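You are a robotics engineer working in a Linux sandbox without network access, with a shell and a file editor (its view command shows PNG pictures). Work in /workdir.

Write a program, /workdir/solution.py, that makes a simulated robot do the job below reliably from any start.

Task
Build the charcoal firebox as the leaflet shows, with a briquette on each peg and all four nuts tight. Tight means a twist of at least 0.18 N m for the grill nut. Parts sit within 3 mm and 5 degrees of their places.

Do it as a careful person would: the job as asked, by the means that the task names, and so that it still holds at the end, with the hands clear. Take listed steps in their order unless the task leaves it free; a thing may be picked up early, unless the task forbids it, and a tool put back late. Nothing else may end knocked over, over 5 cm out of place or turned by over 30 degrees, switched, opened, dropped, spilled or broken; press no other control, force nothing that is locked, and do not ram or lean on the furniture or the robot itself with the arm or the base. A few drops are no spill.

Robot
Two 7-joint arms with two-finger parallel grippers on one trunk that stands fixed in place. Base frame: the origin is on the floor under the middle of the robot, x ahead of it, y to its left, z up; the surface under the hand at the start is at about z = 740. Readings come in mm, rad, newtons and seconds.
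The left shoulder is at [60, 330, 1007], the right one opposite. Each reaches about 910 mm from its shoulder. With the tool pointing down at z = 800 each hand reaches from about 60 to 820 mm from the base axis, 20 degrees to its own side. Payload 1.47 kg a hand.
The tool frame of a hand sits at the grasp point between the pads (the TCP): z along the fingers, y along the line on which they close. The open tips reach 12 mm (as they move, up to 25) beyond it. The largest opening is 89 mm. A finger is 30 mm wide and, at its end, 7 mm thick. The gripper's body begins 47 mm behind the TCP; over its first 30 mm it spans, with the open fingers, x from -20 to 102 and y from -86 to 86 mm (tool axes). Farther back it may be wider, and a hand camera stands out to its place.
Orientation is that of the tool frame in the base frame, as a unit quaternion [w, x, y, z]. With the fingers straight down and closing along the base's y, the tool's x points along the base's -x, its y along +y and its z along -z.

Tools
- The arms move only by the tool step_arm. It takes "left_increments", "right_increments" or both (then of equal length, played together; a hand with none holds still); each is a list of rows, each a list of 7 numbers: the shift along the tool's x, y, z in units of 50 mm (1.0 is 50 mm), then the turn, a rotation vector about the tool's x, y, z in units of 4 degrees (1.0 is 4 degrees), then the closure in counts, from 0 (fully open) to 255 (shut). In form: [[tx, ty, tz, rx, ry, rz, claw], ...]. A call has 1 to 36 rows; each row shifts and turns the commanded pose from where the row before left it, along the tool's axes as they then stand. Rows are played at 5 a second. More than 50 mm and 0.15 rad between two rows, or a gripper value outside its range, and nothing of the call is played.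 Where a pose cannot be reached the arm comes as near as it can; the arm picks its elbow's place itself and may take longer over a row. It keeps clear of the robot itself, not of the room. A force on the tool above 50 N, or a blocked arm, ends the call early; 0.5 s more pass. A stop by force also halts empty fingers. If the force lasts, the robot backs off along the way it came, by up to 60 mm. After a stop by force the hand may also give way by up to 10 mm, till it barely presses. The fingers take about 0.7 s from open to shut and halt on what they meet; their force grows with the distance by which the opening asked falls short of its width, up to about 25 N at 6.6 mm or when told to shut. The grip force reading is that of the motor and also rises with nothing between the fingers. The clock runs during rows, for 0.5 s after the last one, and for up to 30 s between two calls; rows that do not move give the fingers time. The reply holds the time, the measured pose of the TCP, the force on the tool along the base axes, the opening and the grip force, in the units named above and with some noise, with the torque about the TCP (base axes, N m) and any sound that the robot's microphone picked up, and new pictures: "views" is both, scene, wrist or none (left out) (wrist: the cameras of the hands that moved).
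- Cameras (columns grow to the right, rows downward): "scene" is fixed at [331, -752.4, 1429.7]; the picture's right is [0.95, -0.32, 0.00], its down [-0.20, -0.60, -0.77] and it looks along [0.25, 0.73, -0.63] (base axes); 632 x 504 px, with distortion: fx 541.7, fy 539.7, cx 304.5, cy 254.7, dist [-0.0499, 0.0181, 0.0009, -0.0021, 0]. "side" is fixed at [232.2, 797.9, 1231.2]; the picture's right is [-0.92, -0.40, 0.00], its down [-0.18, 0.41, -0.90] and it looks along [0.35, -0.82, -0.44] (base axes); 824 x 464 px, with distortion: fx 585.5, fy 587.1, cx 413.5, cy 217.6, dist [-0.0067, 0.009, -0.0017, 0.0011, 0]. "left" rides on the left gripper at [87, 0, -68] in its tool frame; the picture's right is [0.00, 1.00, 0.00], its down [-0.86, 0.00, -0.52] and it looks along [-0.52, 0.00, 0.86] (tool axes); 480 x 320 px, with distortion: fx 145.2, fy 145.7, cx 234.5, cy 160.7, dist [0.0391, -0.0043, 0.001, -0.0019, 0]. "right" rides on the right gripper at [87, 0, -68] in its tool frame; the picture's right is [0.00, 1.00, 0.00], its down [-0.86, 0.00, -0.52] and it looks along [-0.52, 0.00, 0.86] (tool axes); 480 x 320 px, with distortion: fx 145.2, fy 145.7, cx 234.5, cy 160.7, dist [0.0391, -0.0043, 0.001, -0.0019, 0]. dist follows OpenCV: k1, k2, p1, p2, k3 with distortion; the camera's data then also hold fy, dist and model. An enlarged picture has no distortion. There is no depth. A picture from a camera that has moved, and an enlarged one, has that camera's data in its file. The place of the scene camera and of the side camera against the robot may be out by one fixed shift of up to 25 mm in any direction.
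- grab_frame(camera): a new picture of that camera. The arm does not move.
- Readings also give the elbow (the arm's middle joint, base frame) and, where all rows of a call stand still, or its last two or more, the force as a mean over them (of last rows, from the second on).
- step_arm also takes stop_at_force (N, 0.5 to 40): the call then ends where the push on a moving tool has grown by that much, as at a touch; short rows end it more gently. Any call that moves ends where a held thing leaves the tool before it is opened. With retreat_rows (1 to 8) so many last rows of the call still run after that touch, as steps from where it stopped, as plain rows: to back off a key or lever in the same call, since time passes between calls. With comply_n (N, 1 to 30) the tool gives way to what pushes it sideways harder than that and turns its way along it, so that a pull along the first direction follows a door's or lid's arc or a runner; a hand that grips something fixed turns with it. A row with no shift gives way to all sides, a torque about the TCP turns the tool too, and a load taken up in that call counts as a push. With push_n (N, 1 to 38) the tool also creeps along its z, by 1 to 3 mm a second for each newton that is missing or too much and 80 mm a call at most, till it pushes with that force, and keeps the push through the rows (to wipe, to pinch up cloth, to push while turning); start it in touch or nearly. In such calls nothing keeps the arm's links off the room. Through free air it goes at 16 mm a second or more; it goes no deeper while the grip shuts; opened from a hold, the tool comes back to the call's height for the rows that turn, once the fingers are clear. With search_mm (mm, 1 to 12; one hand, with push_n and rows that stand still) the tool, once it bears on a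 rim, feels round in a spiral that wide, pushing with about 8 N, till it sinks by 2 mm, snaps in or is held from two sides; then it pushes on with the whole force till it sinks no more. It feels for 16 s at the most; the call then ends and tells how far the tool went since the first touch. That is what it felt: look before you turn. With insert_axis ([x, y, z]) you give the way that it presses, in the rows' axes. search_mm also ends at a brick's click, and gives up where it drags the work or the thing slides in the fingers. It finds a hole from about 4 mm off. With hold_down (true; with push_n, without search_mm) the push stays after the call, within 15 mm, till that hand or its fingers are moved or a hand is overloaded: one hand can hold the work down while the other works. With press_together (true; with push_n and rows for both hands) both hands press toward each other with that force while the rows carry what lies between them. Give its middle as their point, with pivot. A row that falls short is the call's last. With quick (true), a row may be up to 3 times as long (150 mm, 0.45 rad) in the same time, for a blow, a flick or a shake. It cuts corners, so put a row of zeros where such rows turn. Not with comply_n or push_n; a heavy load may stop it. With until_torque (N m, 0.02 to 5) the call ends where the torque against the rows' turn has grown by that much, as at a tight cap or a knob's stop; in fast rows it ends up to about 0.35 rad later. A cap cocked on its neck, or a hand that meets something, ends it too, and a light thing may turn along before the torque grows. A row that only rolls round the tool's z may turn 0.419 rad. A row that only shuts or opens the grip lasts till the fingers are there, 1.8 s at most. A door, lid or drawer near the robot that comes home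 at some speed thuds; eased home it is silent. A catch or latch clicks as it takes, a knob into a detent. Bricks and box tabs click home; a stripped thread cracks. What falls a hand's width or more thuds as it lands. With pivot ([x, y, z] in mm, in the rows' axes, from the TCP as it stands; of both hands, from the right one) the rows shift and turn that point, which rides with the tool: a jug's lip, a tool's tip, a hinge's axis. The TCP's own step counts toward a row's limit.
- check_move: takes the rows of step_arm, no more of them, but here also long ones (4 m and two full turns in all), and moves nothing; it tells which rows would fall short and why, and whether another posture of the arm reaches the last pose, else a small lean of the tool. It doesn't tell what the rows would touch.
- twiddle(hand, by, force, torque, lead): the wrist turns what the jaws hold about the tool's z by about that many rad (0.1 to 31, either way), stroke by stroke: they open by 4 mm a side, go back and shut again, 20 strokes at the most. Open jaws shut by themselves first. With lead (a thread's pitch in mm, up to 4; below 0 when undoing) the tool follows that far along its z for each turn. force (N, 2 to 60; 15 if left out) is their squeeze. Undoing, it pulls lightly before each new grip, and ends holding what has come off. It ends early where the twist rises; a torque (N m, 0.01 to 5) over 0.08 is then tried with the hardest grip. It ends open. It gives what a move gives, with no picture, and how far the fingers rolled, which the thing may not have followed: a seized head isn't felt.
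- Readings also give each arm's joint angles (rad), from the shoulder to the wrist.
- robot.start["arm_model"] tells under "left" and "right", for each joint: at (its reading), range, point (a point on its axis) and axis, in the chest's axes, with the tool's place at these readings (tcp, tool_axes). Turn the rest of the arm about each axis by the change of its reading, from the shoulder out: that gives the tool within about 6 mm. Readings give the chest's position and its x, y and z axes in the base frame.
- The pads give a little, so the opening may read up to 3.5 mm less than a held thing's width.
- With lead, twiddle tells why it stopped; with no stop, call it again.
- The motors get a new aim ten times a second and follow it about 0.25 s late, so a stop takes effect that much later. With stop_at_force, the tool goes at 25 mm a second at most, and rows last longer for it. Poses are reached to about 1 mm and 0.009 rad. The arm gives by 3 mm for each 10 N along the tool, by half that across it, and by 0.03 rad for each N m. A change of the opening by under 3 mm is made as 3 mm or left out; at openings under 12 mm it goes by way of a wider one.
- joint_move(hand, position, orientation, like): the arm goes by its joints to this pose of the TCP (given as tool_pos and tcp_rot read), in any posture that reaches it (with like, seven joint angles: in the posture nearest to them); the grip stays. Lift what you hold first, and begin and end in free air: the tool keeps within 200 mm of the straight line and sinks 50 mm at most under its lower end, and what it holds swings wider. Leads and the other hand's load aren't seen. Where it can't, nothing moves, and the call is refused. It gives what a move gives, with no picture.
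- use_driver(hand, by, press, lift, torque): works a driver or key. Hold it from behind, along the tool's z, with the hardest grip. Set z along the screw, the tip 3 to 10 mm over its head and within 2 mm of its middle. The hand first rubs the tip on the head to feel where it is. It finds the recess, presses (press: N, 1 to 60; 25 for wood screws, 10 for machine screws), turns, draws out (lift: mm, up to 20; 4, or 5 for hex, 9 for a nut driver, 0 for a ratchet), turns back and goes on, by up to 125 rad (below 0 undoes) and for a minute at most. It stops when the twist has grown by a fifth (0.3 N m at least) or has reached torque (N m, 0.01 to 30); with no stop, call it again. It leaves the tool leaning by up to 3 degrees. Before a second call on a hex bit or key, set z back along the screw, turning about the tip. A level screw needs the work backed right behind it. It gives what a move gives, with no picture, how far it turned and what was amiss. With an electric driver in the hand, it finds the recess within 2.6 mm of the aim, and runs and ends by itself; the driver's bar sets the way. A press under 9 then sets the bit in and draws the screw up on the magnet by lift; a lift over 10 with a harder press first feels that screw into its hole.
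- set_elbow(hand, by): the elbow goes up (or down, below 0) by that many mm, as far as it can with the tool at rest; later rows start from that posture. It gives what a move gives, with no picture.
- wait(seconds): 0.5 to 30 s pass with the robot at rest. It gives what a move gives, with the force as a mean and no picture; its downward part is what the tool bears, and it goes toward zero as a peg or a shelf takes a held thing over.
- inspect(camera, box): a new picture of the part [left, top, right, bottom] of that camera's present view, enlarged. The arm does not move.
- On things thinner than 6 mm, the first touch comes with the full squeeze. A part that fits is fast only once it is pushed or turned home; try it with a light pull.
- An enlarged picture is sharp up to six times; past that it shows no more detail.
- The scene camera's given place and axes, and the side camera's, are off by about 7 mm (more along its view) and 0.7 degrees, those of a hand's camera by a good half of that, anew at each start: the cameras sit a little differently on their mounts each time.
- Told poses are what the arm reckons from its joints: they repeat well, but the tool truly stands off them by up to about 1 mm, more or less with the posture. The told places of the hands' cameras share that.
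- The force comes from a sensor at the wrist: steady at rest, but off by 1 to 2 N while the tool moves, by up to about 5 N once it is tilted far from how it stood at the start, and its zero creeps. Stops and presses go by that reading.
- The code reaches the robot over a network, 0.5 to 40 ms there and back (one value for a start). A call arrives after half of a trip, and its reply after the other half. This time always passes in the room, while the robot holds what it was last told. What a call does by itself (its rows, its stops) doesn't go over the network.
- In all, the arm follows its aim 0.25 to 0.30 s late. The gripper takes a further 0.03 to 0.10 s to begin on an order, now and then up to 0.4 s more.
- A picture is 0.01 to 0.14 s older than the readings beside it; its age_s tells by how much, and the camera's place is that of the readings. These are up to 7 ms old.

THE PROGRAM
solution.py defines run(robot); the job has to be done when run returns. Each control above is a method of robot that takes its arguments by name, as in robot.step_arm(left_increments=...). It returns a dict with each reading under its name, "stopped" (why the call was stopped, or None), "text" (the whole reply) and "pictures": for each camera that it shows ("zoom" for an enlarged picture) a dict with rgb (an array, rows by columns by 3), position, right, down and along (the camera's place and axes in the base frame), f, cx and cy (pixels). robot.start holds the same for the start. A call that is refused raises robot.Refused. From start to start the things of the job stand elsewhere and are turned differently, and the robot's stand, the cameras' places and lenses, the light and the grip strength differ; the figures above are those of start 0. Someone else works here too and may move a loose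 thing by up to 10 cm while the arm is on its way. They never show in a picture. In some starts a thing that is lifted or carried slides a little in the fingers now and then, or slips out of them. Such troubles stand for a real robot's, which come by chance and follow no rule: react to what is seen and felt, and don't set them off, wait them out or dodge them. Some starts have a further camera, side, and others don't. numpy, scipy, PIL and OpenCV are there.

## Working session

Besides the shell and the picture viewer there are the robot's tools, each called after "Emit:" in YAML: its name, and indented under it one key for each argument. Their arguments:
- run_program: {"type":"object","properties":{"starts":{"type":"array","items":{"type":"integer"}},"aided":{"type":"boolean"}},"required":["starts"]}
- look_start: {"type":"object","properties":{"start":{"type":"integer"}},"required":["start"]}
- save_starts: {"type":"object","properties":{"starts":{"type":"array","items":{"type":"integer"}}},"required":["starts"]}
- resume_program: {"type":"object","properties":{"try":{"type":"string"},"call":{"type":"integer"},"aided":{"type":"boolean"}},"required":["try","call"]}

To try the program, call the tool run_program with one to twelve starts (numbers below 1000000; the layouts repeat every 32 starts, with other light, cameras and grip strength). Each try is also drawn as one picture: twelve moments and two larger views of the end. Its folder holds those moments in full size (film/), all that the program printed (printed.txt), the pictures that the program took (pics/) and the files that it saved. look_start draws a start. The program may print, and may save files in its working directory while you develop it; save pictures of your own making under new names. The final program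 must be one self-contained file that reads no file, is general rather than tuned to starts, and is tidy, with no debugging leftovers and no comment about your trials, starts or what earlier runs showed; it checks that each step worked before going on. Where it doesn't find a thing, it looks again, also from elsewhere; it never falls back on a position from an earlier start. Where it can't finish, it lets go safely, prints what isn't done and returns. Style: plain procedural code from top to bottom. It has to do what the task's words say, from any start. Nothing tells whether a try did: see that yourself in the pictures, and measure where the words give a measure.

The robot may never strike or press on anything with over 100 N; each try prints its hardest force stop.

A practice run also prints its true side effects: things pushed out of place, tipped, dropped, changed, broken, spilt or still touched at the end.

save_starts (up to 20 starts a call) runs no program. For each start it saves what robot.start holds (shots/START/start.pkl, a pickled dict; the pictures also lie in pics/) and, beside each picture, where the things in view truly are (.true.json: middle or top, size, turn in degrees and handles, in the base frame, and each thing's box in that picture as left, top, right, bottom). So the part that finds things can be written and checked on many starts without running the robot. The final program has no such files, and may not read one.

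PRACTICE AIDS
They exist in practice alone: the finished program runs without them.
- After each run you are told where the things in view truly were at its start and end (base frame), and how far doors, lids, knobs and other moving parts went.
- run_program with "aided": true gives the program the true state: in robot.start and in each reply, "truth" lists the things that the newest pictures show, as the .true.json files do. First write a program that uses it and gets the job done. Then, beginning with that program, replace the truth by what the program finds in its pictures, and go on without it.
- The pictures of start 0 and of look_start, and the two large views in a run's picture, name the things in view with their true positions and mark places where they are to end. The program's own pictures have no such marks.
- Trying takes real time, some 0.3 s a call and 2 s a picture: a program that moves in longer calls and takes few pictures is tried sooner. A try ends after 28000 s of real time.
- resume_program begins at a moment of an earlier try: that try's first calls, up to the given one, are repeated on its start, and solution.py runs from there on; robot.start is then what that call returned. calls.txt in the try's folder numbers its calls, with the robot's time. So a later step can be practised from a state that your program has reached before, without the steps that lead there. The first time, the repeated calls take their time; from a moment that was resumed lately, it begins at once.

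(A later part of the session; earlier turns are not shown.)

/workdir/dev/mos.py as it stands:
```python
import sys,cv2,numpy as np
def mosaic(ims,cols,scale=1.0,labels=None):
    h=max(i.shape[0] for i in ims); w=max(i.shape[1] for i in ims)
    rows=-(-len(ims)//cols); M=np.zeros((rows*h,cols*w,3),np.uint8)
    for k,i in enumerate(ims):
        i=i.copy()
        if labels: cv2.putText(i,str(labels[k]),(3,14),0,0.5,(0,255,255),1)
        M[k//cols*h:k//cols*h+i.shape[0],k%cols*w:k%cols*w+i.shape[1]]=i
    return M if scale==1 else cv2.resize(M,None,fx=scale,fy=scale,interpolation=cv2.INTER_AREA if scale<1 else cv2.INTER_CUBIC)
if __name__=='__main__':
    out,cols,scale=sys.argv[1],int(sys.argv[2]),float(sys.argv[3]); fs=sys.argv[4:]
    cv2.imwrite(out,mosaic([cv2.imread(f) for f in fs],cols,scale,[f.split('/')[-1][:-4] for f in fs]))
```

```bash
cd /workdir && cat src/85_survey.py
```

```text
# ---------------------------------------------------------------- the job

STATIONS = [((470, 470), (480, -90)), ((730, 450), (740, -100)), ((730, 180), (760, -370)), ((470, 180), (480, -370))]
SURVEYS = [(vec(0, 0), 1140.0), (vec(-70, 60), 1100.0), (vec(-30, -70), 1170.0)]
HANDY = 525.0   # with the hearth so far ahead, a hand that points straight down reaches all of it
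HOOK_OPENING, HOOK_GAP = 60.0, 7.0


def survey(aside, height):
    """Pictures of the whole table."""
    return [picture for spots in STATIONS for picture in look_down(dict(zip(HANDS, aside + spots)), height)]


def calibrate(overview):
    """Finds how the cameras sit on the hands, from the hearth seen at three turns of each wrist."""
    base, pictures = hearth(), []
    base["pose"] = facing_robot(base)
    for hand, side in zip(HANDS, (1, -1)):
        for azimuth, slant, yaw in ((90, 28, 90), (180, 10, 180), (180, 35, 270)):
            pictures += views_of(hand, base, [direction(azimuth * side, slant)], 300, frame(R=downward(yaw * side)))
    fit([base], [ON_LEVEL], pictures, (16, 12, 8, 6, 4, 2.5, 1.5, 1), mounts=True)
    fit([base], [ON_LEVEL], pictures + overview, (3, 2, 1.5, 1, 1), mounts=True)
    say("calibrate", [round(support(base, [p]), 2) for p in pictures], fmt(base["pose"]), [fmt(m) for m in MOUNT.values()])
    return pictures


def take_stock(aside, height):
    """Looks the table over and finds what stands on it."""
    THINGS.clear()
    MOUNT.update({hand: frame() for hand in HANDS})
    overview = survey(aside, height)
    find_table(overview)
    find_clutter(overview)
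    if not find("hearth", overview, at_once=1):
        raise Trouble("the hearth is not to be seen")
    close_ups = calibrate(overview)
    if min(support(hearth(), [picture]) for picture in close_ups) < 0.3:
        raise Trouble("the close pictures of the hearth do not agree")
    find_rack(overview)
    for name in ("post", "front panel", "side panel"):
        find_in_slots(name, overview, 0.3)
    find_board(overview)
    if not named("rack") or not named("grill"):
        raise Trouble("the rack and the grill are not both to be seen")
    fixed = named("hearth") + named("rack") + named("board")
    fit(fixed, [ON_LEVEL] * len(fixed), close_ups + overview, (3, 2, 1.5, 1, 1), mounts=True)
    for name in MOVABLE:
        find_parts(name, overview)


def look_everywhere(name, last_seen=()):
    """Looks the whole table over again, from one set of places after another, till a loose part of this kind shows."""
    for manner in SURVEYS:
        pictures = survey(*manner)
        say("look everywhere", name); keep("everywhere", pictures, name, last_seen)
        find_firebox(pictures)
        for board in named("rack") + named("board"):
            find_again_with_load(board, pictures)
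        for part in loose(*MOVABLE):
            views = best_pictures(centre(part), pictures)
            if views and not refit(part, views):
                forget(part)
        for other in {name, *MOVABLE}:
            find_parts(other, pictures, last_seen if other == name else ())
        if loose(name):
            return


def nearer_hand(part):
    return "left" if centre(part)[1] > 20 else "right"


def find_again(part):
    """Looks for a part around the spot where it was last, and then all over the table."""
    name, spot, hand = part["name"], centre(part), nearer_hand(part)
    make_room(hand, spot)
    pictures = [p for aside in ((-70, 50), (-10, -50), (50, 40)) for p in look_down({hand: spot[:2] + aside}, 1070.0)]
    say("look around", name, spot); keep("around", pictures, name, [spot])
    for board in named("rack") + named("board"):
        if np.linalg.norm(centre(board) - spot) < board["radius"]:
            find_again_with_load(board, pictures)
    if not find_parts(name, pictures, [spot]):
        look_everywhere(name, [spot])


def lift_clear():
    """Lifts the hands straight up out of their work."""
    for hand in HANDS:
        if clearance(tool(hand), riding(hand), surroundings(without(THINGS, HELD.get(hand)))) < 15:
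            feel(hand, within_reach(hand, shifted(tool(hand), HOVER * UP)), 5.0, 18)


def attempt(step, *arguments):
    """Does a step; after trouble it frees the hands and finds what was lost. Returns whether the step went well."""
    lost = []
    for mishaps in range(6):
        try:
            if not mishaps:
                step(*arguments)
                return True
            lift_clear()
            for hand in list(HELD):
                (put_back if mishaps < 4 else lay_down)(hand)
            while lost:
                find_again(lost.pop())
            return False
        except Lost as loss:
            print(f"Looking again, as {loss.args[0]}.")
            forget(loss.args[1])
            lost.append(loss.args[1])
        except (Trouble, ValueError) as trouble:
            print(f"Trying again, as {trouble}.")
    return False


def move(part, goals):
    """One pick and place toward one of the goals; returns whether a hand gets at the part."""
    plan = next_move(part, goals)
    hand = plan["hand"] if plan else nearer_hand(part)
    pictures = examine(hand, part, plan["start"] @ plan["way"]["taking"] if plan else None)
    spot = centre(part)
    failures_here = sum(np.linalg.norm(at - spot) < 10 for _, _, at in SETBACKS)
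    elsewhere = part["name"] in MOVABLE and failures_here % 4 == 3 and any_move(part)
    plan = elsewhere or next_move(part, goals, [hand]) or any_move(part)
    if not plan:
        return False
    say("plan", part["name"], plan["hand"], round(plan["cost"], 1), plan["opening"], fmt(plan["start"] @ plan["way"]["taking"] @ frame(R=DOWN)), plan["goal"]["base"]["name"], fmt(plan["goal"].get("pose", part["pose"]) @ plan["way"]["holding"] @ frame(R=DOWN)))
    try:
        take(part, plan, pictures)
        deliver(plan["hand"], plan["goal"])
    except Trouble as trouble:
        if not isinstance(trouble, Lost):
            SETBACKS.append((plan["hand"], plan["way"], spot))
        raise
    return True


def standing_in(zone, parts):
    return [part for part in parts if distances(apply(part["pose"], part["cloud"]), zone["solids"]).min() < 0]


def zone_around(points, margin):
    """The space over these points and so far around them."""
    rim = cv2.convexHull((points[:, None, :2] + polygon(margin, 8)).reshape(-1, 2).astype(np.float32))[:, 0]
    return {"pose": frame(), **kind(prism(rim.astype(float), TABLE - 10, TABLE + 100, ""), spacing=50.0)}


def clear_away(zone, parts):
    """Sets one of these parts that lies in the zone down elsewhere; returns whether there was one to move."""
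    return any(move(part, [o for _, options in stopovers(part, [zone]) for o in options if o["base"] is TABLE_TOP])
               for part in standing_in(zone, parts))


def free_pull():
    """The longest useful shift of the hearth toward the robot that leaves the boards and the cloth alone, or None."""
    outline, fixed = corners(hearth()), named("rack") + named("board") + named("cloth")
    for pull, aside in itertools.product(np.arange(centre(hearth())[0] - HANDY, 40, -10), (0, 12, -12, 24, -24)):
        shift = vec(-pull, aside, 0)
        if not standing_in(zone_around(np.r_[outline + 0.1 * shift, outline + shift], 5.0), fixed):
            return shift
    return None


def best_hook(shift):
    """The hand, and its pose on the hearth, to pull the hearth by its far edge with both fingers; or None."""
    base, touch, choices = hearth(), vec(-16, 0, tip_reach(HOOK_OPENING) - 18), []
    around = surroundings(without(THINGS, base))
    for hand, lean, aside in itertools.product(HANDS, range(0, 41, 8), (0, -12, 12)):
        R = rot_x(lean) @ downward(-90)
        hook = frame(vec(aside, 75 + HOOK_GAP, 26) - R @ touch, R)
        T = base["pose"] @ hook
        room = min(clearance(shifted(T, height * UP), gripper(HOOK_OPENING), around) for height in (0, HOVER))
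        cost = strain(hand, T, HOVER + 20) + strain(hand, shifted(T, shift), HOVER) \
            + abs(aside) / 4 + 2 * max(0.0, 7 - room)
        say("hook", hand, lean, aside, round(room, 1), round(cost, 1)) if not aside else None
        if room > 1 and cost < math.inf:
            choices.append((cost, hand, hook))
    return min(choices, key=lambda choice: choice[0])[1:] if choices else None


def draw_hearth_near():
    """Slides a hearth that stands too far off toward the robot; returns whether there was anything to do."""
    base, shift = hearth(), free_pull()
    choice = None if shift is None else best_hook(shift)
    if choice is None:
        return False
    if clear_away(zone_around(np.r_[corners(base), corners(base) + shift], 20.0), loose(*MOVABLE)):
        return True
    hand, hook = choice
    make_room(hand, centre(base), centre(base) + shift)
    set_opening(hand, HOOK_OPENING)
    come_down(hand, shifted(base["pose"] @ hook, HOVER * UP))
    if locate(base, [], [photo_of(hand, corners(base))], hand, 0.42):
        start, behind = base["pose"] @ hook, HOOK_GAP * base["pose"][:3, 1]
        if not feel(hand, start, 3.0, 6):
            feel(hand, shifted(start, shift - behind), 5.0, 25)
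            say("drawn", force(hand), shift, (tool(hand) - start)[:3, 3])
            feel(hand, shifted(tool(hand), behind), 3.0, 10)
            base["pose"] = shifted(base["pose"], (tool(hand) - start)[:3, 3] * (1, 1, 0))
            follow_hearth()
        back_off(hand, HOVER)
    find_firebox_again(hand)
    return True


def part_at(name, place):
    """The part that is built in at this place, or None."""
    return next((part for part in built() if part["name"] == name
                 and np.allclose(*[apply(T, part["middle"]) for T in (part["place"], place)])), None)


def steps_left():
    parts = [part_at(name, place) for name, place in STEPS]
    return [step for step, part in zip(STEPS, parts) if not part or part["name"] == "nut" and "tight" not in part]


def advance(name, place):
    """Does the next thing that this step needs."""
    if part_at(name, place):
        tighten(part_at(name, place))
        return
    if not loose(name):
        look_everywhere(name)
        return
    parts = sorted(loose(name), key=lambda part: centre(part)[0])
    goals = options_at(parts[0], hearth(), place, ENTRY[name] + APPROACH)
    part = next((part for part in parts if misfit(part, hearth()["pose"] @ place)[0] < 10), None)
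    if part and check_seat(nearer_hand(part), part, hearth(), place, side_views(nearer_hand(part), part)):
        return
    if name == "slide" and any(clear_away(zone_around(corners(stand), 18.0), loose("briquette", "nut"))
                               for stand in named("slide's stand")):
        return
    part = part or next((part for part in parts if next_move(part, goals)), parts[0])
    if not move(part, goals):
        drag_clear(part)


def do_step(name, place):
    """Works at one step of the leaflet, afresh after each mishap; returns whether it got done."""
    SETBACKS.clear()
    for _ in range(6):
        if free_pull() is not None:
            attempt(draw_hearth_near)
    for tries in range(1, 16):
        attempt(advance, name, place)
        if not steps_left() or steps_left()[0][1] is not place:
            return True
        if tries % 5 == 0:
            attempt(look_everywhere, name)
    return False


def run(robot):
    chest = vec(*robot.start["chest position"])
    LINK.update(robot=robot, left=chest + (60, 330, 0), right=chest + (60, -330, 0), lenses=robot.start["pictures"])
    READING.update(robot.start)
    CLAW.update(left=0.0, right=0.0)
    if any(attempt(take_stock, *manner) for manner in SURVEYS):
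        while steps_left() and do_step(*steps_left()[0]):
            pass
    for hand in list(HELD):
        attempt(lay_down, hand)
    for hand in HANDS:
        attempt(park, hand)
    if steps_left():
        print(f"Not done: {', '.join(name for name, _ in steps_left())}.")
    else:
        print("The firebox is built and its four nuts are tight.")
```

```bash
cd /workdir && ls runs/054_start167 && cat runs/054_start167/printed.txt | head -30 && wc -l runs/054_start167/calls.txt && cat dev/pk.py && ls runs/054_start167/film
```

```text
calls.txt
film
film.png
pics
printed.txt
solution.py
Looking again, as the briquette is not under the hand.
Looking again, as the slide slipped out of the fingers.
Not done: slide, grill, nut, nut, nut, nut.
1288 runs/054_start167/calls.txt
"""pk.py RUN call1 call2 ... : mosaic of the pictures taken at these inspect calls of a clean run"""
import sys,cv2,glob,numpy as np
sys.path.insert(0,'/workdir/dev')
from mos import mosaic
run=sys.argv[1]
ins=[int(l.split()[0]) for l in open('/workdir/runs/%s/calls.txt'%run) if 'inspect' in l]
fs=sorted(glob.glob('/workdir/runs/%s/pics/*zoom*.png'%run),key=lambda f:int(f.split('/')[-1].split('_')[0]))
want=[]
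for a in sys.argv[2:]:
    if '-' in a: lo,hi=map(int,a.split('-')); want+=[n for n in ins if lo<=n<=hi]
    else: want.append(int(a))
ims=[]
for n in want:
    im=(255*(cv2.imread(fs[ins.index(n)])/255.)**.6).astype(np.uint8); im=cv2.resize(im,(330,int(330*im.shape[0]/im.shape[1])),interpolation=cv2.INTER_AREA)
    cv2.putText(im,str(n),(3,16),0,0.6,(0,255,255),2); ims.append(im)
print(len(ins),len(fs))
cv2.imwrite('/workdir/pics/a.png',mosaic(ims,4))
00_0s.png
01_65s.png
02_111s.png
03_201s.png
04_315s.png
05_481s.png
06_695s.png
07_863s.png
08_1069s.png
09_1416s.png
10_1758s.png
11_2148s.png
```

```bash
cd /workdir && cat src/50_vision.py
```

```text
# ---------------------------------------------------------------- pictures

CAMERA = frame((87, 0, -68), np.array([[0, -0.8572, -0.515], [1, 0, 0], [0, -0.515, 0.8572]]))
MOUNT = {hand: frame() for hand in HANDS}   # how each camera truly sits, against its told place


def photo(hand, box):
    picture = dict(command("inspect", camera=hand, box=[int(round(b)) for b in box])["pictures"]["zoom"])
    axes = Rotation.from_matrix(np.c_[picture["right"], picture["down"], picture["along"]]).as_matrix()
    picture.update(hand=hand, told=frame(picture["position"], axes), shift=np.zeros(3),
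                   hands=[s for h in HANDS for s in placed_solids(screen(opening(h)), tool(h))])
    return developed(picture)


def developed(picture):
    picture["soft"] = cv2.GaussianBlur(np.sqrt(picture["rgb"].astype(np.float32) / 255), (0, 0), 0.8)
    picture["maps"] = {}
    return picture


def photo_of(hand, points, margin=12.0):
    """An enlarged picture that just holds these points."""
    lens = LINK["lenses"][hand]
    seen = apply(inverse(tool(hand) @ CAMERA @ MOUNT[hand]), points)
    depth = seen[:, 2:].clip(20)
    slopes, pad = seen[:, :2] / depth, margin / depth
    size = vec(480, 320)
    low = ((slopes - pad).min(0) * lens["f"] + (lens["cx"], lens["cy"])).clip(0, size)
    high = ((slopes + pad).max(0) * lens["f"] + (lens["cx"], lens["cy"])).clip(0, size)
    half = size / 2 * np.clip(((high - low) / size).max(), 1 / 6, 1)
    middle = ((low + high) / 2).clip(half, size - half)
    return photo(hand, [*(middle - half), *(middle + half)])


def camera(picture):
    return shifted(picture["told"] @ MOUNT[picture["hand"]], picture["shift"])


def pixels(picture, seen):
    """Where points, given in the camera's frame, show in the picture."""
    return seen[..., :2] / seen[..., 2:].clip(1) * picture["f"] + (picture["cx"], picture["cy"])


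def project(picture, points):
    return pixels(picture, apply(inverse(camera(picture)), points))


def inside(picture, uv, border=3):
    height, width = picture["rgb"].shape[:2]
    return (uv[..., 0] > border) & (uv[..., 0] < width - 1 - border) & \
           (uv[..., 1] > border) & (uv[..., 1] < height - 1 - border)


def in_the_way(eye, part, others):
    """Those of the others that may hide some of the part."""
    ray = centre(part) - eye
    near = []
    for other in others:
        share = np.clip((centre(other) - eye) @ ray / (ray @ ray), 0, 1)
        if np.linalg.norm(eye + share * ray - centre(other)) < other["radius"] + share * part["radius"]:
            near.append(other)
    return near


def visible_edges(part, picture, blockers, every=1):
    """The points of the part's edges that the picture shows, and the edges' directions there."""
    T, edges, eye = part["pose"], part["edges"], camera(picture)[:3, 3]
    own_eye = apply(inverse(T), eye)
    rays = unit(own_eye - edges[:, :3])
    facing = np.sum(edges[:, 6:9] * rays, 1) > 0, np.sum(edges[:, 9:12] * rays, 1) > 0
    shown = np.where(edges[:, 12] > 0, facing[0] ^ facing[1], facing[0] | facing[1])
    edges = edges[shown & (np.abs(np.sum(edges[:, 3:6] * rays, 1)) < 0.985)][::every]
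    edges = edges[inside(picture, project(picture, apply(T, edges[:, :3])))]
    edges = edges[~hidden(edges[:, :3], own_eye, part["solids"])]
    points = apply(T, edges[:, :3])
    return edges[~hidden(points + 2.5 * unit(eye - points), eye, blockers)]


def blockers_of(part, picture, parts=()):
    others = without(THINGS, part, *parts, *part.get("members", ())) + without(parts, part)
    return picture["hands"] + solids_of(in_the_way(camera(picture)[:3, 3], part, others))


def projected(part, picture, edges):
    """Edge points in the camera's frame, their pixels, and the pixel directions across the edges."""
    T = inverse(camera(picture)) @ part["pose"]
    seen = apply(T, edges[:, :3])
    uv = pixels(picture, seen)
    along = unit(pixels(picture, apply(T, edges[:, :3] + 0.1 * edges[:, 3:6])) - uv)
    return seen, uv, along[:, ::-1] * (-1, 1)


def grain(picture, seen):
    """By how much a close view widens the search for edges."""
    return max(1.0, picture["f"] / seen[:, 2].mean() / 2.5)


def nearest_edges(picture, uv, across, reach):
    """How far (pixels) the likeliest edge lies from each point, and how much it counts."""
    steps = np.linspace(-2.5 * reach, 2.5 * reach, max(15, int(5 * reach) | 1))
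    contrast = 0
    for aside, sign in itertools.product((-2, 0, 2), (-1, 1)):
        at = (uv + aside * across[:, ::-1] * (1, -1))[:, None] + (steps[:, None] + 0.7 * sign) * across[:, None]
        contrast += sign / 3 * cv2.remap(picture["soft"], at.astype(np.float32), None, cv2.INTER_LINEAR,
                                         borderMode=cv2.BORDER_REPLICATE)
    size = np.linalg.norm(contrast, axis=2)
    before, here, after = size[:, :-2], size[:, 1:-1], size[:, 2:]
    worth = (here >= before) * (here > after) * (here > 0.008) * here / (here + 0.03) \
        * np.exp(-0.5 * (steps[1:-1] / reach) ** 2)
    best = np.arange(len(uv)), worth.argmax(1)
    fine = 0.5 * (before - after)[best] / np.minimum((before - 2 * here + after)[best], -1e-9)
    return steps[1:-1][best[1]] + fine.clip(-1, 1) * (steps[1] - steps[0]), worth[best]


def doubt(shift, twist, axes=np.eye(3)):
    """The weight of a guessed pose that may be out by so many mm and degrees along these axes."""
    weight = np.zeros((6, 6))
    weight[:3, :3] = axes @ np.diag(np.broadcast_to(shift, 3) ** -2.0) @ axes.T
    weight[3:, 3:] = axes @ np.diag(np.radians(np.broadcast_to(twist, 3)) ** -2.0) @ axes.T
    return weight


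def fit(parts, doubts, pictures, reaches=(4, 2.5, 1.5, 1, 1), astray=0.5, mounts=False):
    """Moves the parts till their edges lie on those in the pictures.

    Each camera may stand off its told place by about astray mm; with mounts, the way that the
    cameras sit on the hands is fitted too.
    """
    first_shift, first_mount = 6 * len(parts), 6 * len(parts) + 3 * len(pictures)
    prior = block_diag(*doubts, *[np.eye(3) / s ** 2 for s in np.broadcast_to(astray, len(pictures))],
                       *[doubt(8, 0.8) if mounts else doubt(1e-4, 1e-4)] * 2)
    moved = np.zeros(len(prior))
    for picture in pictures:
        picture["shift"] = np.zeros(3)
    for reach in reaches:
        slopes, misses, worths = [np.zeros((0, len(prior)))], [np.zeros(0)], [np.zeros(0)]
        for (i, part), (k, picture) in itertools.product(enumerate(parts), enumerate(pictures)):
            edges = visible_edges(part, picture, blockers_of(part, picture, parts))
            if len(edges) < 6:
                continue
            seen, uv, across = projected(part, picture, edges)
            scale = grain(picture, seen)
            miss, worth = nearest_edges(picture, uv, across, reach * scale)
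            pull = np.c_[across, -np.sum(across * seen[:, :2], 1) / seen[:, 2]] * picture["f"] / seen[:, 2:]
            push = pull @ camera(picture)[:3, :3].T
            mount = first_mount + 6 * HANDS.index(picture["hand"])
            slope = np.zeros((len(edges), len(prior)))
            slope[:, 6 * i:6 * i + 6] = np.c_[push, np.cross(apply(part["pose"], edges[:, :3]) - centre(part), push)]
            slope[:, first_shift + 3 * k:first_shift + 3 * k + 3] = -push
            slope[:, mount:mount + 6] = -np.c_[pull, np.cross(seen, pull)]
            slopes.append(slope / scale)
            misses.append(miss / scale)
            worths.append(worth)
        slope, miss, worth = np.concatenate(slopes), np.concatenate(misses), np.concatenate(worths)
        step = np.zeros(len(prior))
        for _ in range(6):
            left = miss - slope @ step
            weight = worth / (1 + (2 * left / reach) ** 2) / reach
            step += np.linalg.solve(slope.T @ (slope * weight[:, None]) + prior,
                                    slope.T @ (weight * left) - prior @ (moved + step))
        moved += step
        for i, part in enumerate(parts):
            R, pivot = turn(step[6 * i + 3:6 * i + 6]), centre(part)
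            part["pose"] = frame(pivot + step[6 * i:6 * i + 3] - R @ pivot, R) @ part["pose"]
        for k, picture in enumerate(pictures):
            picture["shift"] = moved[first_shift + 3 * k:first_shift + 3 * k + 3].copy()
        for hand, change in zip(HANDS, step[first_mount:].reshape(2, 6)):
            MOUNT[hand] = MOUNT[hand] @ frame(change[:3], turn(change[3:]))


def edge_worths(part, picture, edges):
    """How clearly the picture shows an edge at each of these points of the part."""
    if not len(edges):
        return np.zeros(0)
    seen, uv, across = projected(part, picture, edges)
    return nearest_edges(picture, uv, across, grain(picture, seen))[1]


def all_worths(part, pictures):
    worths = [edge_worths(part, p, visible_edges(part, p, blockers_of(part, p))) for p in pictures]
    return np.concatenate([np.zeros(10)] + worths)


def support(part, pictures):
    """How well the pictures bear out the part's pose, from 0 to 1."""
    return all_worths(part, pictures).mean()


def is_there(part, pictures, least=0.42):
    """Whether the part's edges show, and better than those of the firebox that it would hide."""
    worths = [np.full(10, least)]
    for whole, picture in itertools.product([firebox([part]) for _ in named("hearth")], pictures):
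        edges = visible_edges(whole, picture, blockers_of(dict(whole, members=whole["members"] + [part]), picture))
        covered = hidden(apply(whole["pose"], edges[:, :3]), camera(picture)[:3, 3], solids_of([part]))
        worths.append(edge_worths(whole, picture, edges[covered]))
    say("there", part["name"], round(support(part, pictures), 2), round(np.concatenate(worths).mean(), 2))
    return support(part, pictures) > max(0.27, np.concatenate(worths).mean())


def edge_map(picture, slack):
    """For eight directions, how strong an edge runs within slack pixels of each pixel."""
    if slack not in picture["maps"]:
        du, dv = (cv2.Sobel(picture["soft"], -1, *order, scale=0.18) for order in ((1, 0), (0, 1)))
        whole = np.sum(du * du + dv * dv, 2) + 1e-9
        layers = []
        for a in np.arange(8) * np.pi / 8:
            share = np.sum((du * math.cos(a) + dv * math.sin(a)) ** 2, 2) / whole
            layer = (np.sqrt(whole) / (np.sqrt(whole) + 0.04) * share ** 4).astype(np.float32)
            layer = cv2.dilate(layer, cv2.getStructuringElement(cv2.MORPH_ELLIPSE, (2 * slack + 1,) * 2))
            layers.append(cv2.GaussianBlur(layer, (0, 0), 0.5 * slack + 0.3))
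        picture["maps"][slack] = np.array(layers)
    return picture["maps"][slack]


def cells(points):
    return np.round((points[..., :2] + (0, 800)) / 2).astype(np.int32).clip(0, 799)


def relief(level):
    """The height of what is known to stand at each spot, in cells of 2 mm."""
    heights = np.full((800, 800), level, np.float32)
    solids = solids_of([part for part in THINGS if part["name"] in KINDS])
    for _, points in sorted(solids, key=lambda solid: solid[1][:, 2].max()):
        cv2.fillConvexPoly(heights, cv2.convexHull(cells(points)[:, ::-1].copy()), max(level, points[:, 2].max()))
    return heights


def landing(part, shifts, heights):
    """These level shifts of the part, each with the rise or fall that sets it down on the relief."""
    points = apply(part["pose"], part["cloud"][::1 + len(part["cloud"]) // 200])
    points = np.r_[points, (points[::2] + centre(part)) / 2, [min(corners(part), key=lambda corner: corner[2])]]
    inward = (centre(part) - points) * (1, 1, 0)
    at = cells(points + 4 * inward / np.linalg.norm(inward, axis=1, keepdims=True).clip(4) + shifts[:, None])
    return np.c_[shifts[:, :2], (heights[at[..., 0], at[..., 1]] - points[:, 2]).max(1)]


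def best_poses(part, poses, shifts, pictures, step, keep=3, most=90, heights=None):
    """Tries each pose with each shift against the pictures' edges; returns the best ones."""
    blockers = [blockers_of(dict(part, pose=poses[0]), picture) for picture in pictures]
    found = []
    for pose in poses:
        trial = dict(part, pose=pose)
        moves = shifts if heights is None else landing(trial, shifts, heights)
        total, count = np.zeros(len(moves)), np.full(len(moves), 15.0)
        for picture, in_front in zip(pictures, blockers):
            edges = visible_edges(trial, picture, in_front, 1 + len(part["edges"]) // (2 * most))
            if len(edges) < 4:
                continue
            seen, _, across = projected(trial, picture, edges)
            layer = np.round(np.arctan2(across[:, 1], across[:, 0]) * 8 / np.pi).astype(int) % 8
            maps = edge_map(picture, int(np.clip(round(0.5 * step * picture["f"] / seen[:, 2].mean()), 1, 8)))
            uv = pixels(picture, seen + (moves @ camera(picture)[:3, :3])[:, None])
            shown = inside(picture, uv)
            at = np.round(uv * shown[..., None]).astype(int)
            total += np.sum(maps[layer, at[..., 1], at[..., 0]] * shown, 1)
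            count += shown.sum(1)
        best = np.argmax(total / count)
        found.append((total[best] / count[best], shifted(pose, moves[best])))
    return [pose for _, pose in sorted(found, key=lambda pair: -pair[0])[:keep]]


def grid(step, *halves):
    """Shifts on a grid that reaches so far to either side along each axis."""
    ranges = [np.arange(-(half // step), half // step + 1) * step for half in halves]
    return np.stack(np.meshgrid(*ranges), -1).reshape(-1, 3)


def fitted(part, pose, weight, pictures, reaches, astray=0.5):
    """A trial fit of the part from this pose, with how well the pictures bear it out."""
    kept, part["pose"] = part["pose"], pose
    fit([part], [weight], pictures, reaches, astray)
    worths = all_worths(part, pictures)
    trial = dict(part, support=worths.mean(), evidence=np.sum(worths - 0.3), shifts=[p["shift"] for p in pictures])
    part["pose"] = kept
    return trial


def best_of(trials, pictures, bonus=lambda trial: 0.0):
    """The best of the trial fits; the pictures' cameras are put where that fit has them."""
    best = max(trials, key=lambda trial: trial["support"] + bonus(trial))
    for picture, shift in zip(pictures, best["shifts"]):
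        picture["shift"] = shift
    return best


def refine(part, weight, poses, pictures, astray=0.5, reaches=(2.5, 1.5, 1, 1)):
    """Fits the part from its pose and from these others, and keeps the fit that is borne out best."""
    trials = [fitted(part, pose, weight, pictures, reaches, astray) for pose in [part["pose"]] + poses]
    best = best_of(trials, pictures, lambda trial: 0.04 * (trial is trials[0]))
    say("refine", part["name"], [(round(float(t["support"]), 2), round(float(gap(t["pose"], trials[0]["pose"])[0]), 1)) for t in trials])
    part.update(pose=best["pose"], support=best["support"])
    return part["support"]


def right_way_up(part, pictures, astray=0.5):
    """Only its collar tells which way up a nut is: turns its pose over if the pictures then show more of its edges."""
    if part["name"] == "nut":
        kept, over = [fitted(part, pose, doubt(2, 3), pictures, (2.5, 1.5, 1, 1), astray)
                      for pose in (part["pose"], part["pose"] @ NUT_OVER)]
        say("way up", round(angle_between(part["pose"][:3, 2], UP)), *[round(t[k], 2) for k in ("evidence", "support") for t in (kept, over)])
        if best_of([kept, over], pictures, lambda trial: trial["evidence"] + 8 * (trial is kept)) is over:
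            part["pose"] = over["pose"]
```

```bash
cd /workdir && cat src/55_finding.py
```

```text
# ---------------------------------------------------------------- finding things

FIELD = np.stack(np.meshgrid(np.arange(200.0, 1000, 4), np.arange(-640.0, 780, 4), indexing="ij"), -1)
ON_TABLE = np.ones(FIELD.shape[:2], bool)
ON_LEVEL = doubt((20, 20, 0.2), (0.05, 0.05, 5))
WOOD = {}      # the table's tints, as each hand's camera sees them


def tints(picture):
    """For each pixel: red against blue, red against green, and brightness, as logarithms."""
    red, green, blue = np.moveaxis(np.log(cv2.GaussianBlur(picture["rgb"].astype(np.float32), (0, 0), 1.0) + 4), 2, 0)
    return np.stack([red - blue, red - green, (red + green + blue) / 3], -1)


def colours(picture):
    """Which pixels have each of the parts' colours."""
    if "colours" not in picture:
        warm, red, bright = np.moveaxis(tints(picture) - WOOD[picture["hand"]], 2, 0)
        wooden = (np.abs(warm) < 0.15) & (np.abs(red) < 0.1)
        bright = bright - np.median(bright[wooden] if wooden.any() else bright)
        grey = (warm < -0.26) & (red > -0.45)
        picture["colours"] = {"dark": grey & (bright < -0.25), "light": grey & (bright > -0.4), "wood": wooden,
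                              "steel": (warm < -0.17) & (red > -0.45) & (bright > -0.6),
                              "red": (red > 0.17) & (red > 0.55 * warm), "teal": red < -0.5,
                              "yellow": (warm > 0.35) & (red < 0.35 * warm)}
    return picture["colours"]


def silhouette(picture, solids):
    mask = np.zeros(picture["rgb"].shape[:2], np.uint8)
    for solid in placed_solids(solids, inverse(camera(picture))):
        seen = solid[1] if solid[1][:, 2].min() > 10 else cloud_of([solid], 10.0)
        seen = seen[seen[:, 2] > 10]
        if len(seen):
            cv2.fillConvexPoly(mask, cv2.convexHull(np.round(pixels(picture, seen)).astype(np.int32)), 1)
    return mask


def votes(colour, height, pictures, sought=()):
    """For each spot of the field, how many of the pictures show an unknown thing of this colour there."""
    points = np.concatenate([FIELD, np.full(FIELD.shape[:2] + (1,), height)], 2)
    shown, coloured = np.zeros(FIELD.shape[:2]), np.zeros(FIELD.shape[:2])
    for picture in pictures:
        solids = picture["hands"] + solids_of([part for part in without(THINGS, *sought) if part["colour"]])
        known = cv2.dilate(silhouette(picture, solids), np.ones((5, 5)))
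        uv = project(picture, points).astype(np.float32)
        weight = inside(picture, uv) * unit(camera(picture)[:3, 3] - points)[..., 2].clip(0) ** 6
        coloured += weight * cv2.remap((colours(picture)[colour] & (known == 0)).astype(np.float32), uv, None,
                                       cv2.INTER_LINEAR)
        shown += weight
    return coloured / (shown + 0.02) * ON_TABLE


def peaks(name, pictures, sought=()):
    """Spots where the pictures show an unknown thing of this kind's colour and size, the likeliest first."""
    _, width, height = LYING[name]
    tried, count = np.zeros(FIELD.shape[:2], bool), None
    while True:
        if count != len(THINGS):
            count, vote = len(THINGS), votes(KINDS[name]["colour"], TABLE + height, pictures, sought)
            vote = cv2.GaussianBlur(vote, (0, 0), width / 14) - 0.8 * cv2.GaussianBlur(vote, (0, 0), width / 6)
        if (vote * ~tried).max() < 0.06:
            return
        spot = FIELD[np.unravel_index((vote * ~tried).argmax(), vote.shape)]
        tried |= np.linalg.norm(FIELD - spot, axis=2) < 0.6 * width
        yield spot


def colour_share(part, pictures):
    """How much of the part has its colour in the pictures."""
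    points = np.concatenate([size * ends + (1 - size) * ends.mean(0)
                             for _, ends in solids_of([part])[:5] for size in (0.25, 0.5, 0.75)])
    hits = [False]
    for picture in pictures:
        uv = project(picture, points)
        shown = inside(picture, uv) & ~hidden(points, camera(picture)[:3, 3], blockers_of(part, picture))
        hits += list(colours(picture)[part["colour"]][tuple(np.round(uv[shown, ::-1]).astype(int).T)])
    return np.mean(hits)


def resting(name, R, spot, level):
    """The pose in which the part, turned by R, stands on this level with its middle over the spot."""
    model = KINDS[name]
    return frame((*(spot[:2] - (R @ model["middle"])[:2]), level - (model["corners"] @ R[2]).min()), R)


def spun(tilts, period, step):
    return [rot_z(a) @ R for R in tilts for a in np.arange(0, period, step)]


def leaning(turns, angle):
    return [L @ R for L in (rot_x(angle), rot_x(-angle), rot_y(angle), rot_y(-angle)) for R in turns]


def tipped(*angles, step=6):
    """One set of turns for each of these angles by which a part may be tipped onto its face."""
    return [spun([rot_x(a)], 360, step) for a in angles]


# The sets of turns in which each part may lie, how wide it shows from above, and how high its colour lies.
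LEVEL = [np.eye(3)]
EVERY_TILT = [rot_z(a) @ rot_x(tilt) for tilt in range(0, 181, 12)
              for a in np.linspace(0, 360, 1 + round(29 * math.sin(math.radians(tilt))), endpoint=False)]
TOPPLED = tipped(*range(0, 91, 10)) + [spun([rot_y(a) @ rot_x(90)], 360, 6) for a in range(10, 91, 10)]
LYING = {
    "hearth": ([spun(LEVEL, 90, 3)], 150, 26),
    "grate": ([spun(LEVEL, 90, 5), leaning(spun(LEVEL, 90, 9), 12)], 90, 18),
    "ash pan": ([spun(LEVEL, 90, 5), leaning(spun(LEVEL, 90, 9), 12)], 90, 14),
    "grill": ([spun(LEVEL, 180, 3), leaning(spun(LEVEL, 180, 6), 7)], 130, 22),
    "briquette": ([spun(LEVEL, 60, 10), leaning(spun(LEVEL, 60, 15), 17), spun([rot_y(90)], 180, 10)], 34, 30),
    "nut": ([LEVEL, leaning(LEVEL, 22), *tipped(48, 90, 120, step=20), [rot_x(180)]], 22, 15),
    "slide": (tipped(65, 80, 93, -90, -115, 0, 180, step=8), 45, 16),
    "front panel": (TOPPLED, 70, 25),
    "side panel": (TOPPLED, 70, 25),
    "post": (tipped(90, 78, 66, 54, 42, 30), 24, 14),
}


def best_pictures(point, pictures, count=3):
    showing = [p for p in pictures if inside(p, project(p, point), 8)]
    return sorted(showing, key=lambda p: -unit(camera(p)[:3, 3] - point)[2])[:count]


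def settle(name, poses, pictures):
    """Trial fits of such a part from each of these poses, both free to tilt and not, and end over end."""
    weights = doubt((8, 8, 3), 10), doubt((8, 8, 0.3), (0.1, 0.1, 10))
    trials = [fitted(thing(name, pose), pose, weight, pictures, (4, 3, 2, 1.5, 1, 1))
              for pose in poses for weight in weights]
    best = max(trials, key=lambda trial: trial["support"])
    upended = [best["pose"] @ S for S in REVERSALS.get(name, []) if best["pose"][2, 2] < 0.99]
    return trials + [fitted(thing(name, pose), pose, weights[0], pictures, (3, 2, 1.5, 1, 1)) for pose in upended]


def find_at(name, spot, pictures, span):
    """The best fit of such a part within span of the spot, however it lies and on whatever."""
    heights, best = relief(TABLE + 19 if name == "grill" and not named("board") else TABLE), []
    for turns in LYING[name][0]:
        poses = [resting(name, R, spot, heights[tuple(cells(spot))]) for R in turns]
        best += best_poses(thing(name, poses[0]), poses, grid(3.0, span, span, 0), pictures[:2], 3.0,
                           keep=2, heights=heights)
    return best_of(settle(name, best, pictures), pictures,
                   lambda part: 0.03 * (abs(part["pose"][2, 2] - best[0][2, 2]) < 0.001)
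                   - 0.012 * min(12.0, abs(landing(part, np.zeros((1, 3)), heights)[0, 2])))


def find(name, pictures, count=1, at_once=3, last_seen=()):
    """Looks for so many more parts of this kind in the pictures; adds them to THINGS and returns them."""
    _, width, height = LYING[name]
    searches = ((spot, 9 + 0.15 * width) for spot in itertools.islice(peaks(name, pictures), count + 4))
    found, doubtful = [], []

    def accept(part):
        if len(found) < count and centre(part)[0] > FIELD[ON_TABLE][:, 0].min() + 40 \
                and all(np.linalg.norm(centre(part) - centre(p)) > 0.3 * width for p in named(name)):
            found.append(part)
            THINGS.append(part)

    for spot, span in itertools.chain(searches, [(spot[:2], 48.0) for spot in last_seen]):
        views = best_pictures(vec(*spot, TABLE + height), pictures, at_once)
        if views:
            part = find_at(name, spot, views, span)
            in_shade = name == "side panel" and part["pose"][2, 2] > 0.85
            share = max(colour_share(part, views), 0.4 * in_shade)
            say("find", name, round(part["support"], 2), round(share, 2), fmt(part["pose"]))
            if part["support"] > 0.52 and share > 0.5:
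                accept(part)
            elif share > 0.35 and is_there(part, views, 0.47 - 0.12 * share):
                doubtful.append(part)
        if len(found) == count:
            break
    for part in sorted(doubtful, key=lambda part: -part["support"]):
        accept(part)
    return found


def patch(vote, size):
    """The spots of the field in those patches of the vote that have room for this size (mm by mm)."""
    labels = cv2.connectedComponents((vote > 0.5).astype(np.uint8))[1]
    cores = cv2.erode((labels > 0).astype(np.uint8), np.ones((size[0] // 4, size[1] // 4)), borderValue=0)
    return FIELD[np.isin(labels, labels[cores > 0])]


def find_table(pictures):
    for hand in HANDS:
        WOOD[hand] = np.median([np.median(tints(p), (0, 1)) for p in pictures if p["hand"] == hand], 0)
    wood = FIELD[cv2.medianBlur((votes("wood", TABLE, pictures) > 0.5).astype(np.uint8), 11) > 0]
    ON_TABLE[:] = ((FIELD > wood.min(0) + (-40, 8)) & (FIELD < wood.max(0) - (0, 8))).all(2)


def find_clutter(pictures):
    """Adds the leaflet and the cloth to THINGS, as things to keep clear of."""
    paper = patch(cv2.blur(votes("light", TABLE, pictures), (15, 1)) * (FIELD[..., 0] > 500), (12, 200))
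    if len(paper):
        near = paper[:, 0].min()
        foot = paper[paper[:, 0] < near + 40, 1]
        wedge = plate(vec([near - 6, 0], [near + 250, 0], [near + 250, 260], [near + 200, 260]),
                      foot.min() - 10, foot.max() + 10, "")
        THINGS.append({"name": "leaflet", "pose": frame(TABLE * UP), **kind(wedge, colour="light", spacing=8.0)})
    cloth = patch(votes("teal", TABLE + 25, pictures), (24, 24))
    if len(cloth):
        rim = cv2.approxPolyDP(cv2.convexHull(cloth.astype(np.float32)), 4, True)[:, 0]
        heap = [prism(rim.mean(0) + (rim - rim.mean(0)) * size, 0, top, "") for size, top in ((0.9, 25), (0.7, 75))]
        THINGS.append({"name": "cloth", "pose": frame(TABLE * UP), **kind(*heap, spacing=4.0)})


def find_near(name, poses, pictures, span, weight, least):
    """Fits a thing that has to stand near one of these poses; adds it to THINGS if it is there."""
    part = thing(name, poses[0])
    views = best_pictures(centre(part), pictures, 4)
    step = max(2.0, span / 14)
    part["pose"] = best_poses(part, poses, grid(step, span, span, 0), views, step, keep=1)[0]
    fit([part], [weight], views, (3, 2, 1.5, 1, 1) if span else (1.5, 1))
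    part["support"] = support(part, views)
    say("near", name, round(part["support"], 2), fmt(part["pose"]))
    found = [part] if part["support"] > least else []
    THINGS.extend(found)
    return found


def facing_robot(part):
    """The part's pose set level on the table, with its front to the robot."""
    yaw = wrap(heading(part["pose"][:, 0]) + 90, 90 if part["name"] == "hearth" else 180) - 90
    return frame((*part["pose"][:2, 3], TABLE), rot_z(yaw))


def find_rack(pictures):
    """The rack, known by the red panel in it."""
    red = cv2.GaussianBlur(votes("red", TABLE + 45, pictures), (0, 0), 6)
    guess = frame((*FIELD[np.unravel_index(red.argmax(), red.shape)], TABLE), rot_z(-90)) @ frame((45, 10, 0))
    guesses = [guess @ frame(R=rot_z(a)) for a in np.arange(-6, 6.1, 1.5)]
    for rack in find_near("rack", guesses, pictures, 56.0, ON_LEVEL, 0.25):
        THINGS.append(thing("slide's stand", rack["pose"] @ frame((-45, -58, 8))))


def find_board(pictures):
    """The grill and the board that it lies on."""
    for grill in find("grill", pictures):
        guesses = [facing_robot(grill) @ frame((55, -60, 0), rot_z(a)) for a in range(-7, 8)]
        find_near("board", guesses, pictures, 20.0, ON_LEVEL, 0.25)


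def find_again_with_load(board, pictures):
    """Fits the rack or the board afresh; what stands on it goes along with it."""
    before, views = board["pose"], best_pictures(centre(board), pictures)
    load = [part for part in without(THINGS, hearth(), *built(), *HELD.values())
            if part["name"] in KINDS and (np.abs(apply(inverse(before), centre(part))[:2]) < (135, 150)).all()]
    turned, whole = [before @ frame(R=rot_z(a)) for a in range(-8, 9, 2)], dict(board, members=load)
    poses = best_poses(whole, turned, grid(3.0, 45, 45, 0), views, 3.0, most=150)
    if views and refine(whole, ON_LEVEL, poses, views) > 0.48:
        say("board", board["name"], round(whole["support"], 2), np.round(gap(before, whole["pose"]), 1))
        for part in load:
            part["pose"] = whole["pose"] @ inverse(before) @ part["pose"]


def free_slots(name, part=None):
    """The slots for parts of this kind in which no other is known to stand, each with the thing that it is in."""
    holder, slots = SLOTS.get(name, (None, []))
    return [(base, slot) for base in named(holder) for slot in slots
            if all(gap(base["pose"] @ slot, other["pose"])[0] > 20 for other in without(loose(name), part))]


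def leans_in_slot(name, upright):
    return [upright @ frame(R=rot_x(share * SLOT_PLAY[name])) for share in (0, -0.6, 0.6, -1, 1)]


def find_in_slots(name, pictures, least):
    """Looks for parts of this kind in their free slots; adds them to THINGS and returns them."""
    found = []
    for base, slot in free_slots(name):
        found += find_near(name, leans_in_slot(name, base["pose"] @ slot), pictures, 0, doubt(0.5, 0.5), least)
    while missing(name) < 0:
        forget(found.pop(np.argmin([part["support"] for part in found])))
    return found


def find_in_place(name, pictures):
    """Looks whether such a part has come to lie in the place that is to be filled next."""
    for step, place in STEPS[len(built()):][:1]:
        part = thing(step, hearth()["pose"] @ place)
        views = best_pictures(centre(part), pictures)
        if step == name and views and all(misfit(other, part["pose"])[0] > 15 for other in loose(name)):
            refine(part, doubt(2, 2), best_poses(part, [part["pose"]], grid(1.0, 4, 4, 0), views, 1.0), views)
            if colour_share(part, views) > 0.35 and is_there(part, views):
                THINGS.append(part)
                return [part]
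    return []


def missing(name):
    return sum(step == name for step, _ in STEPS) - len(named(name))


def find_parts(name, pictures, last_seen=()):
    """Looks for the parts of this kind that are missing; returns those that it finds."""
    found = find_in_slots(name, pictures, 0.44)
    if missing(name) > 0:
        found += find_in_place(name, pictures)
    if missing(name) > 0:
        found += find(name, pictures, missing(name), last_seen=last_seen)
    if missing(name) > 0 and name not in MOVABLE:
        found += find_in_slots(name, pictures, 0.3)
    return found


def find_firebox(pictures):
    """Looks for the hearth with what is built on it, wherever it now stands; returns whether it is found."""
    whole, poses = firebox(), []
    for spot in [centre(whole)[:2], *itertools.islice(peaks("hearth", pictures, whole["members"]), 3)]:
        turned = [frame((*spot, TABLE), whole["pose"][:3, :3] @ rot_z(a)) for a in range(-44, 45, 2)]
        views = best_pictures(vec(*spot, TABLE), pictures, 2)
        poses += best_poses(whole, turned, grid(3.0, 39, 39, 0), views, 3.0, keep=2, most=150)
    if refine(whole, ON_LEVEL, poses, pictures, reaches=(4, 2.5, 1.5, 1, 1)) < 0.35:
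        return False
    say("firebox", round(whole["support"], 2), fmt(whole["pose"]), np.round(gap(whole["pose"], hearth()["pose"]), 1))
    show("firebox", pictures[:3], [whole])
    hearth()["pose"] = whole["pose"] if built() else facing_robot(dict(hearth(), pose=whole["pose"]))
    follow_hearth()
    return True
```

```bash
cd /workdir && awk '{print $1,$2,$3,$4,$5,$6,$7,$8,$9,$10}' runs/054_start167/calls.txt | sed -n '1,3p'; grep -n wait runs/054_start167/calls.txt | head; 
```

```text
1 1.1 s set_elbow      
2 6.6 s step_arm      
3 6.6 s inspect      
601:601 887.8 s wait
```

View /workdir/runs/054_start167/film.png

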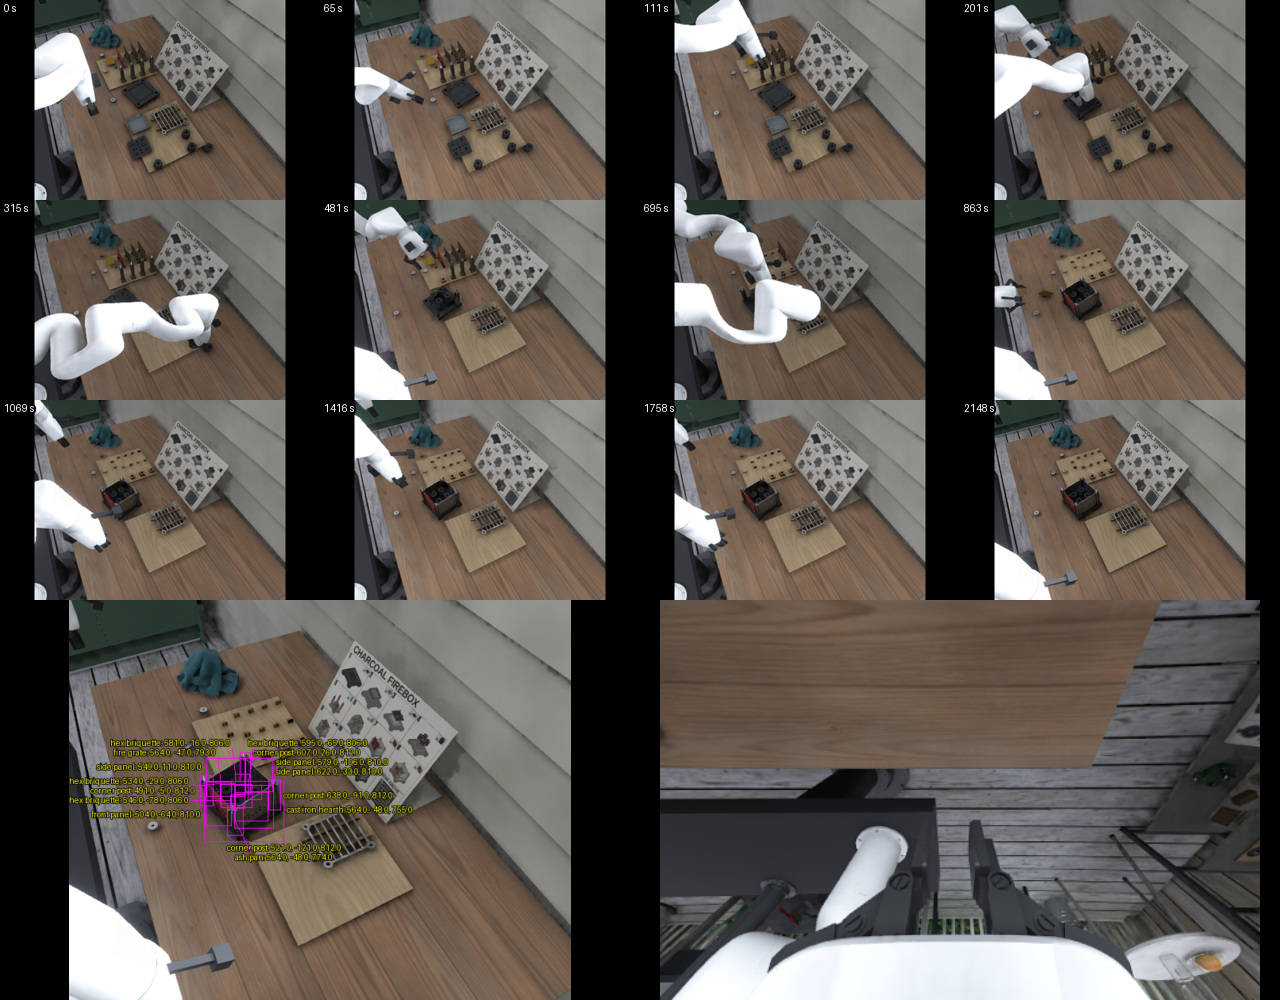

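```bash
cd /workdir && sed -n '555,606p' runs/054_start167/calls.txt | tr '\n' ';' | cut -c1-2000; python dev/pk.py 054_start167 550-604; cat dev/synth.py | head -60
```

```text
555 808.5 s inspect;556 813.5 s step_arm;557 813.5 s inspect;558 819.2 s step_arm;559 822.7 s step_arm;560 824.1 s step_arm;561 824.1 s inspect;562 825.1 s step_arm;563 825.8 s step_arm;564 826.5 s step_arm;565 828.2 s step_arm;566 829.4 s step_arm;567 831.0 s step_arm;568 833.1 s step_arm;569 834.1 s step_arm;570 834.1 s inspect;571 836.6 s step_arm;572 837.9 s step_arm;573 837.9 s inspect;574 839.2 s step_arm;575 840.3 s step_arm;576 842.6 s step_arm;577 843.5 s step_arm;578 844.6 s step_arm;579 852.3 s step_arm;580 853.6 s step_arm;581 853.6 s inspect;582 857.9 s step_arm;583 857.9 s inspect;584 861.9 s step_arm;585 863.2 s set_elbow;586 866.2 s step_arm;587 867.3 s joint_move;588 870.2 s step_arm;589 871.5 s step_arm;590 871.5 s inspect;591 872.8 s step_arm;592 874.7 s step_arm;593 876.0 s step_arm;594 877.6 s step_arm;595 879.8 s step_arm;596 880.7 s step_arm;597 880.7 s inspect;598 882.1 s set_elbow;599 885.0 s step_arm;600 886.2 s step_arm;601 887.8 s wait;602 889.6 s set_elbow;603 890.9 s step_arm;604 894.9 s joint_move;605 896.2 s step_arm;606 896.3 s inspect;
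565 565
from lib import *
import lib
def pic(run,n,hand=None,width=88.8):
    f=glob.glob('/workdir/runs/%s/pics/%03d_zoom.json'%(run,n))[0]; p=json.load(open(f))
    p['rgb']=cv2.imread(f[:-4]+'png')[...,::-1].copy()
    axes=Rotation.from_matrix(np.c_[p['right'],p['down'],p['along']]).as_matrix(); told=frame(p['position'],axes); T=told@inverse(CAMERA)
    p.update(hand=hand,told=told,shift=np.zeros(3),hands=placed_solids(screen(width),T),tool=T)
    return developed(p)
def numbers(run): return sorted(int(f.split('/')[-1].split('_')[0]) for f in glob.glob('/workdir/runs/%s/pics/*_zoom.json'%run))
def stock(run):
    N=numbers(run); THINGS.clear()
    for h in HANDS: MOUNT[h]=frame()
    S=[pic(run,n,HANDS[i%2]) for i,n in enumerate(N[:8])]; C=[pic(run,n,HANDS[i//3]) for i,n in enumerate(N[8:14])]
    for a,b in zip(S[::2],S[1::2]): a['hands']=b['hands']=a['hands']+b['hands']
    import s3
    for k in ('THINGS','MOUNT','WOOD','ON_TABLE'): assert getattr(s3,k) is globals()[k]
    s3.detect(dict(survey=S,cal=C))
_IDS={id(v):(n,k) for n,m in KINDS.items() for k,v in m.items() if k in ('edges','solids','corners','cloud','shape','alike') and type(v) is not tuple or k=='shape'}
class _P(pickle.Pickler):
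    def persistent_id(self,o): return _IDS.get(id(o))
def synth(run,nbuilt,x,y,yaw,call,claw=(200.,200.),drop=()):
    stock(run)
    hearth()['pose']=frame((x,y,TABLE),rot_z(wrap(yaw+90,90)-90))
    for name,place in STEPS[:nbuilt]:
        for p in loose(name): forget(p)
        sits=shifted(place,-THREAD*UP) if name=='nut' else place
        THINGS.append(dict(thing(name,hearth()['pose']@sits),place=place,sits=sits,**({'tight':True} if name=='nut' else {})))
    for p in loose(*drop): forget(p)
    _P(open('/workdir/runs/%s/state_%04d.pkl'%(run,call),'wb')).dump(dict(args=(),THINGS=THINGS,HELD={},MOUNT=MOUNT,READING={},WOOD=WOOD,CLAW=dict(zip(HANDS,claw)),ON_TABLE=ON_TABLE,count=call,lenses={h:json.load(open('/workdir/runs/%s/pics/000_%s.json'%(run,h))) for h in HANDS}))
if __name__=='__main__':
    synth('046_start149',18,536,133,163,914,drop=['nut'])
    synth('046_start151',19,560,1,-76,839,drop=['nut'])
    synth('046_start153',19,532,47,-174,881,drop=['nut'])
    synth('046_start155',14,533,-46,176,784,drop=['slide'])
```

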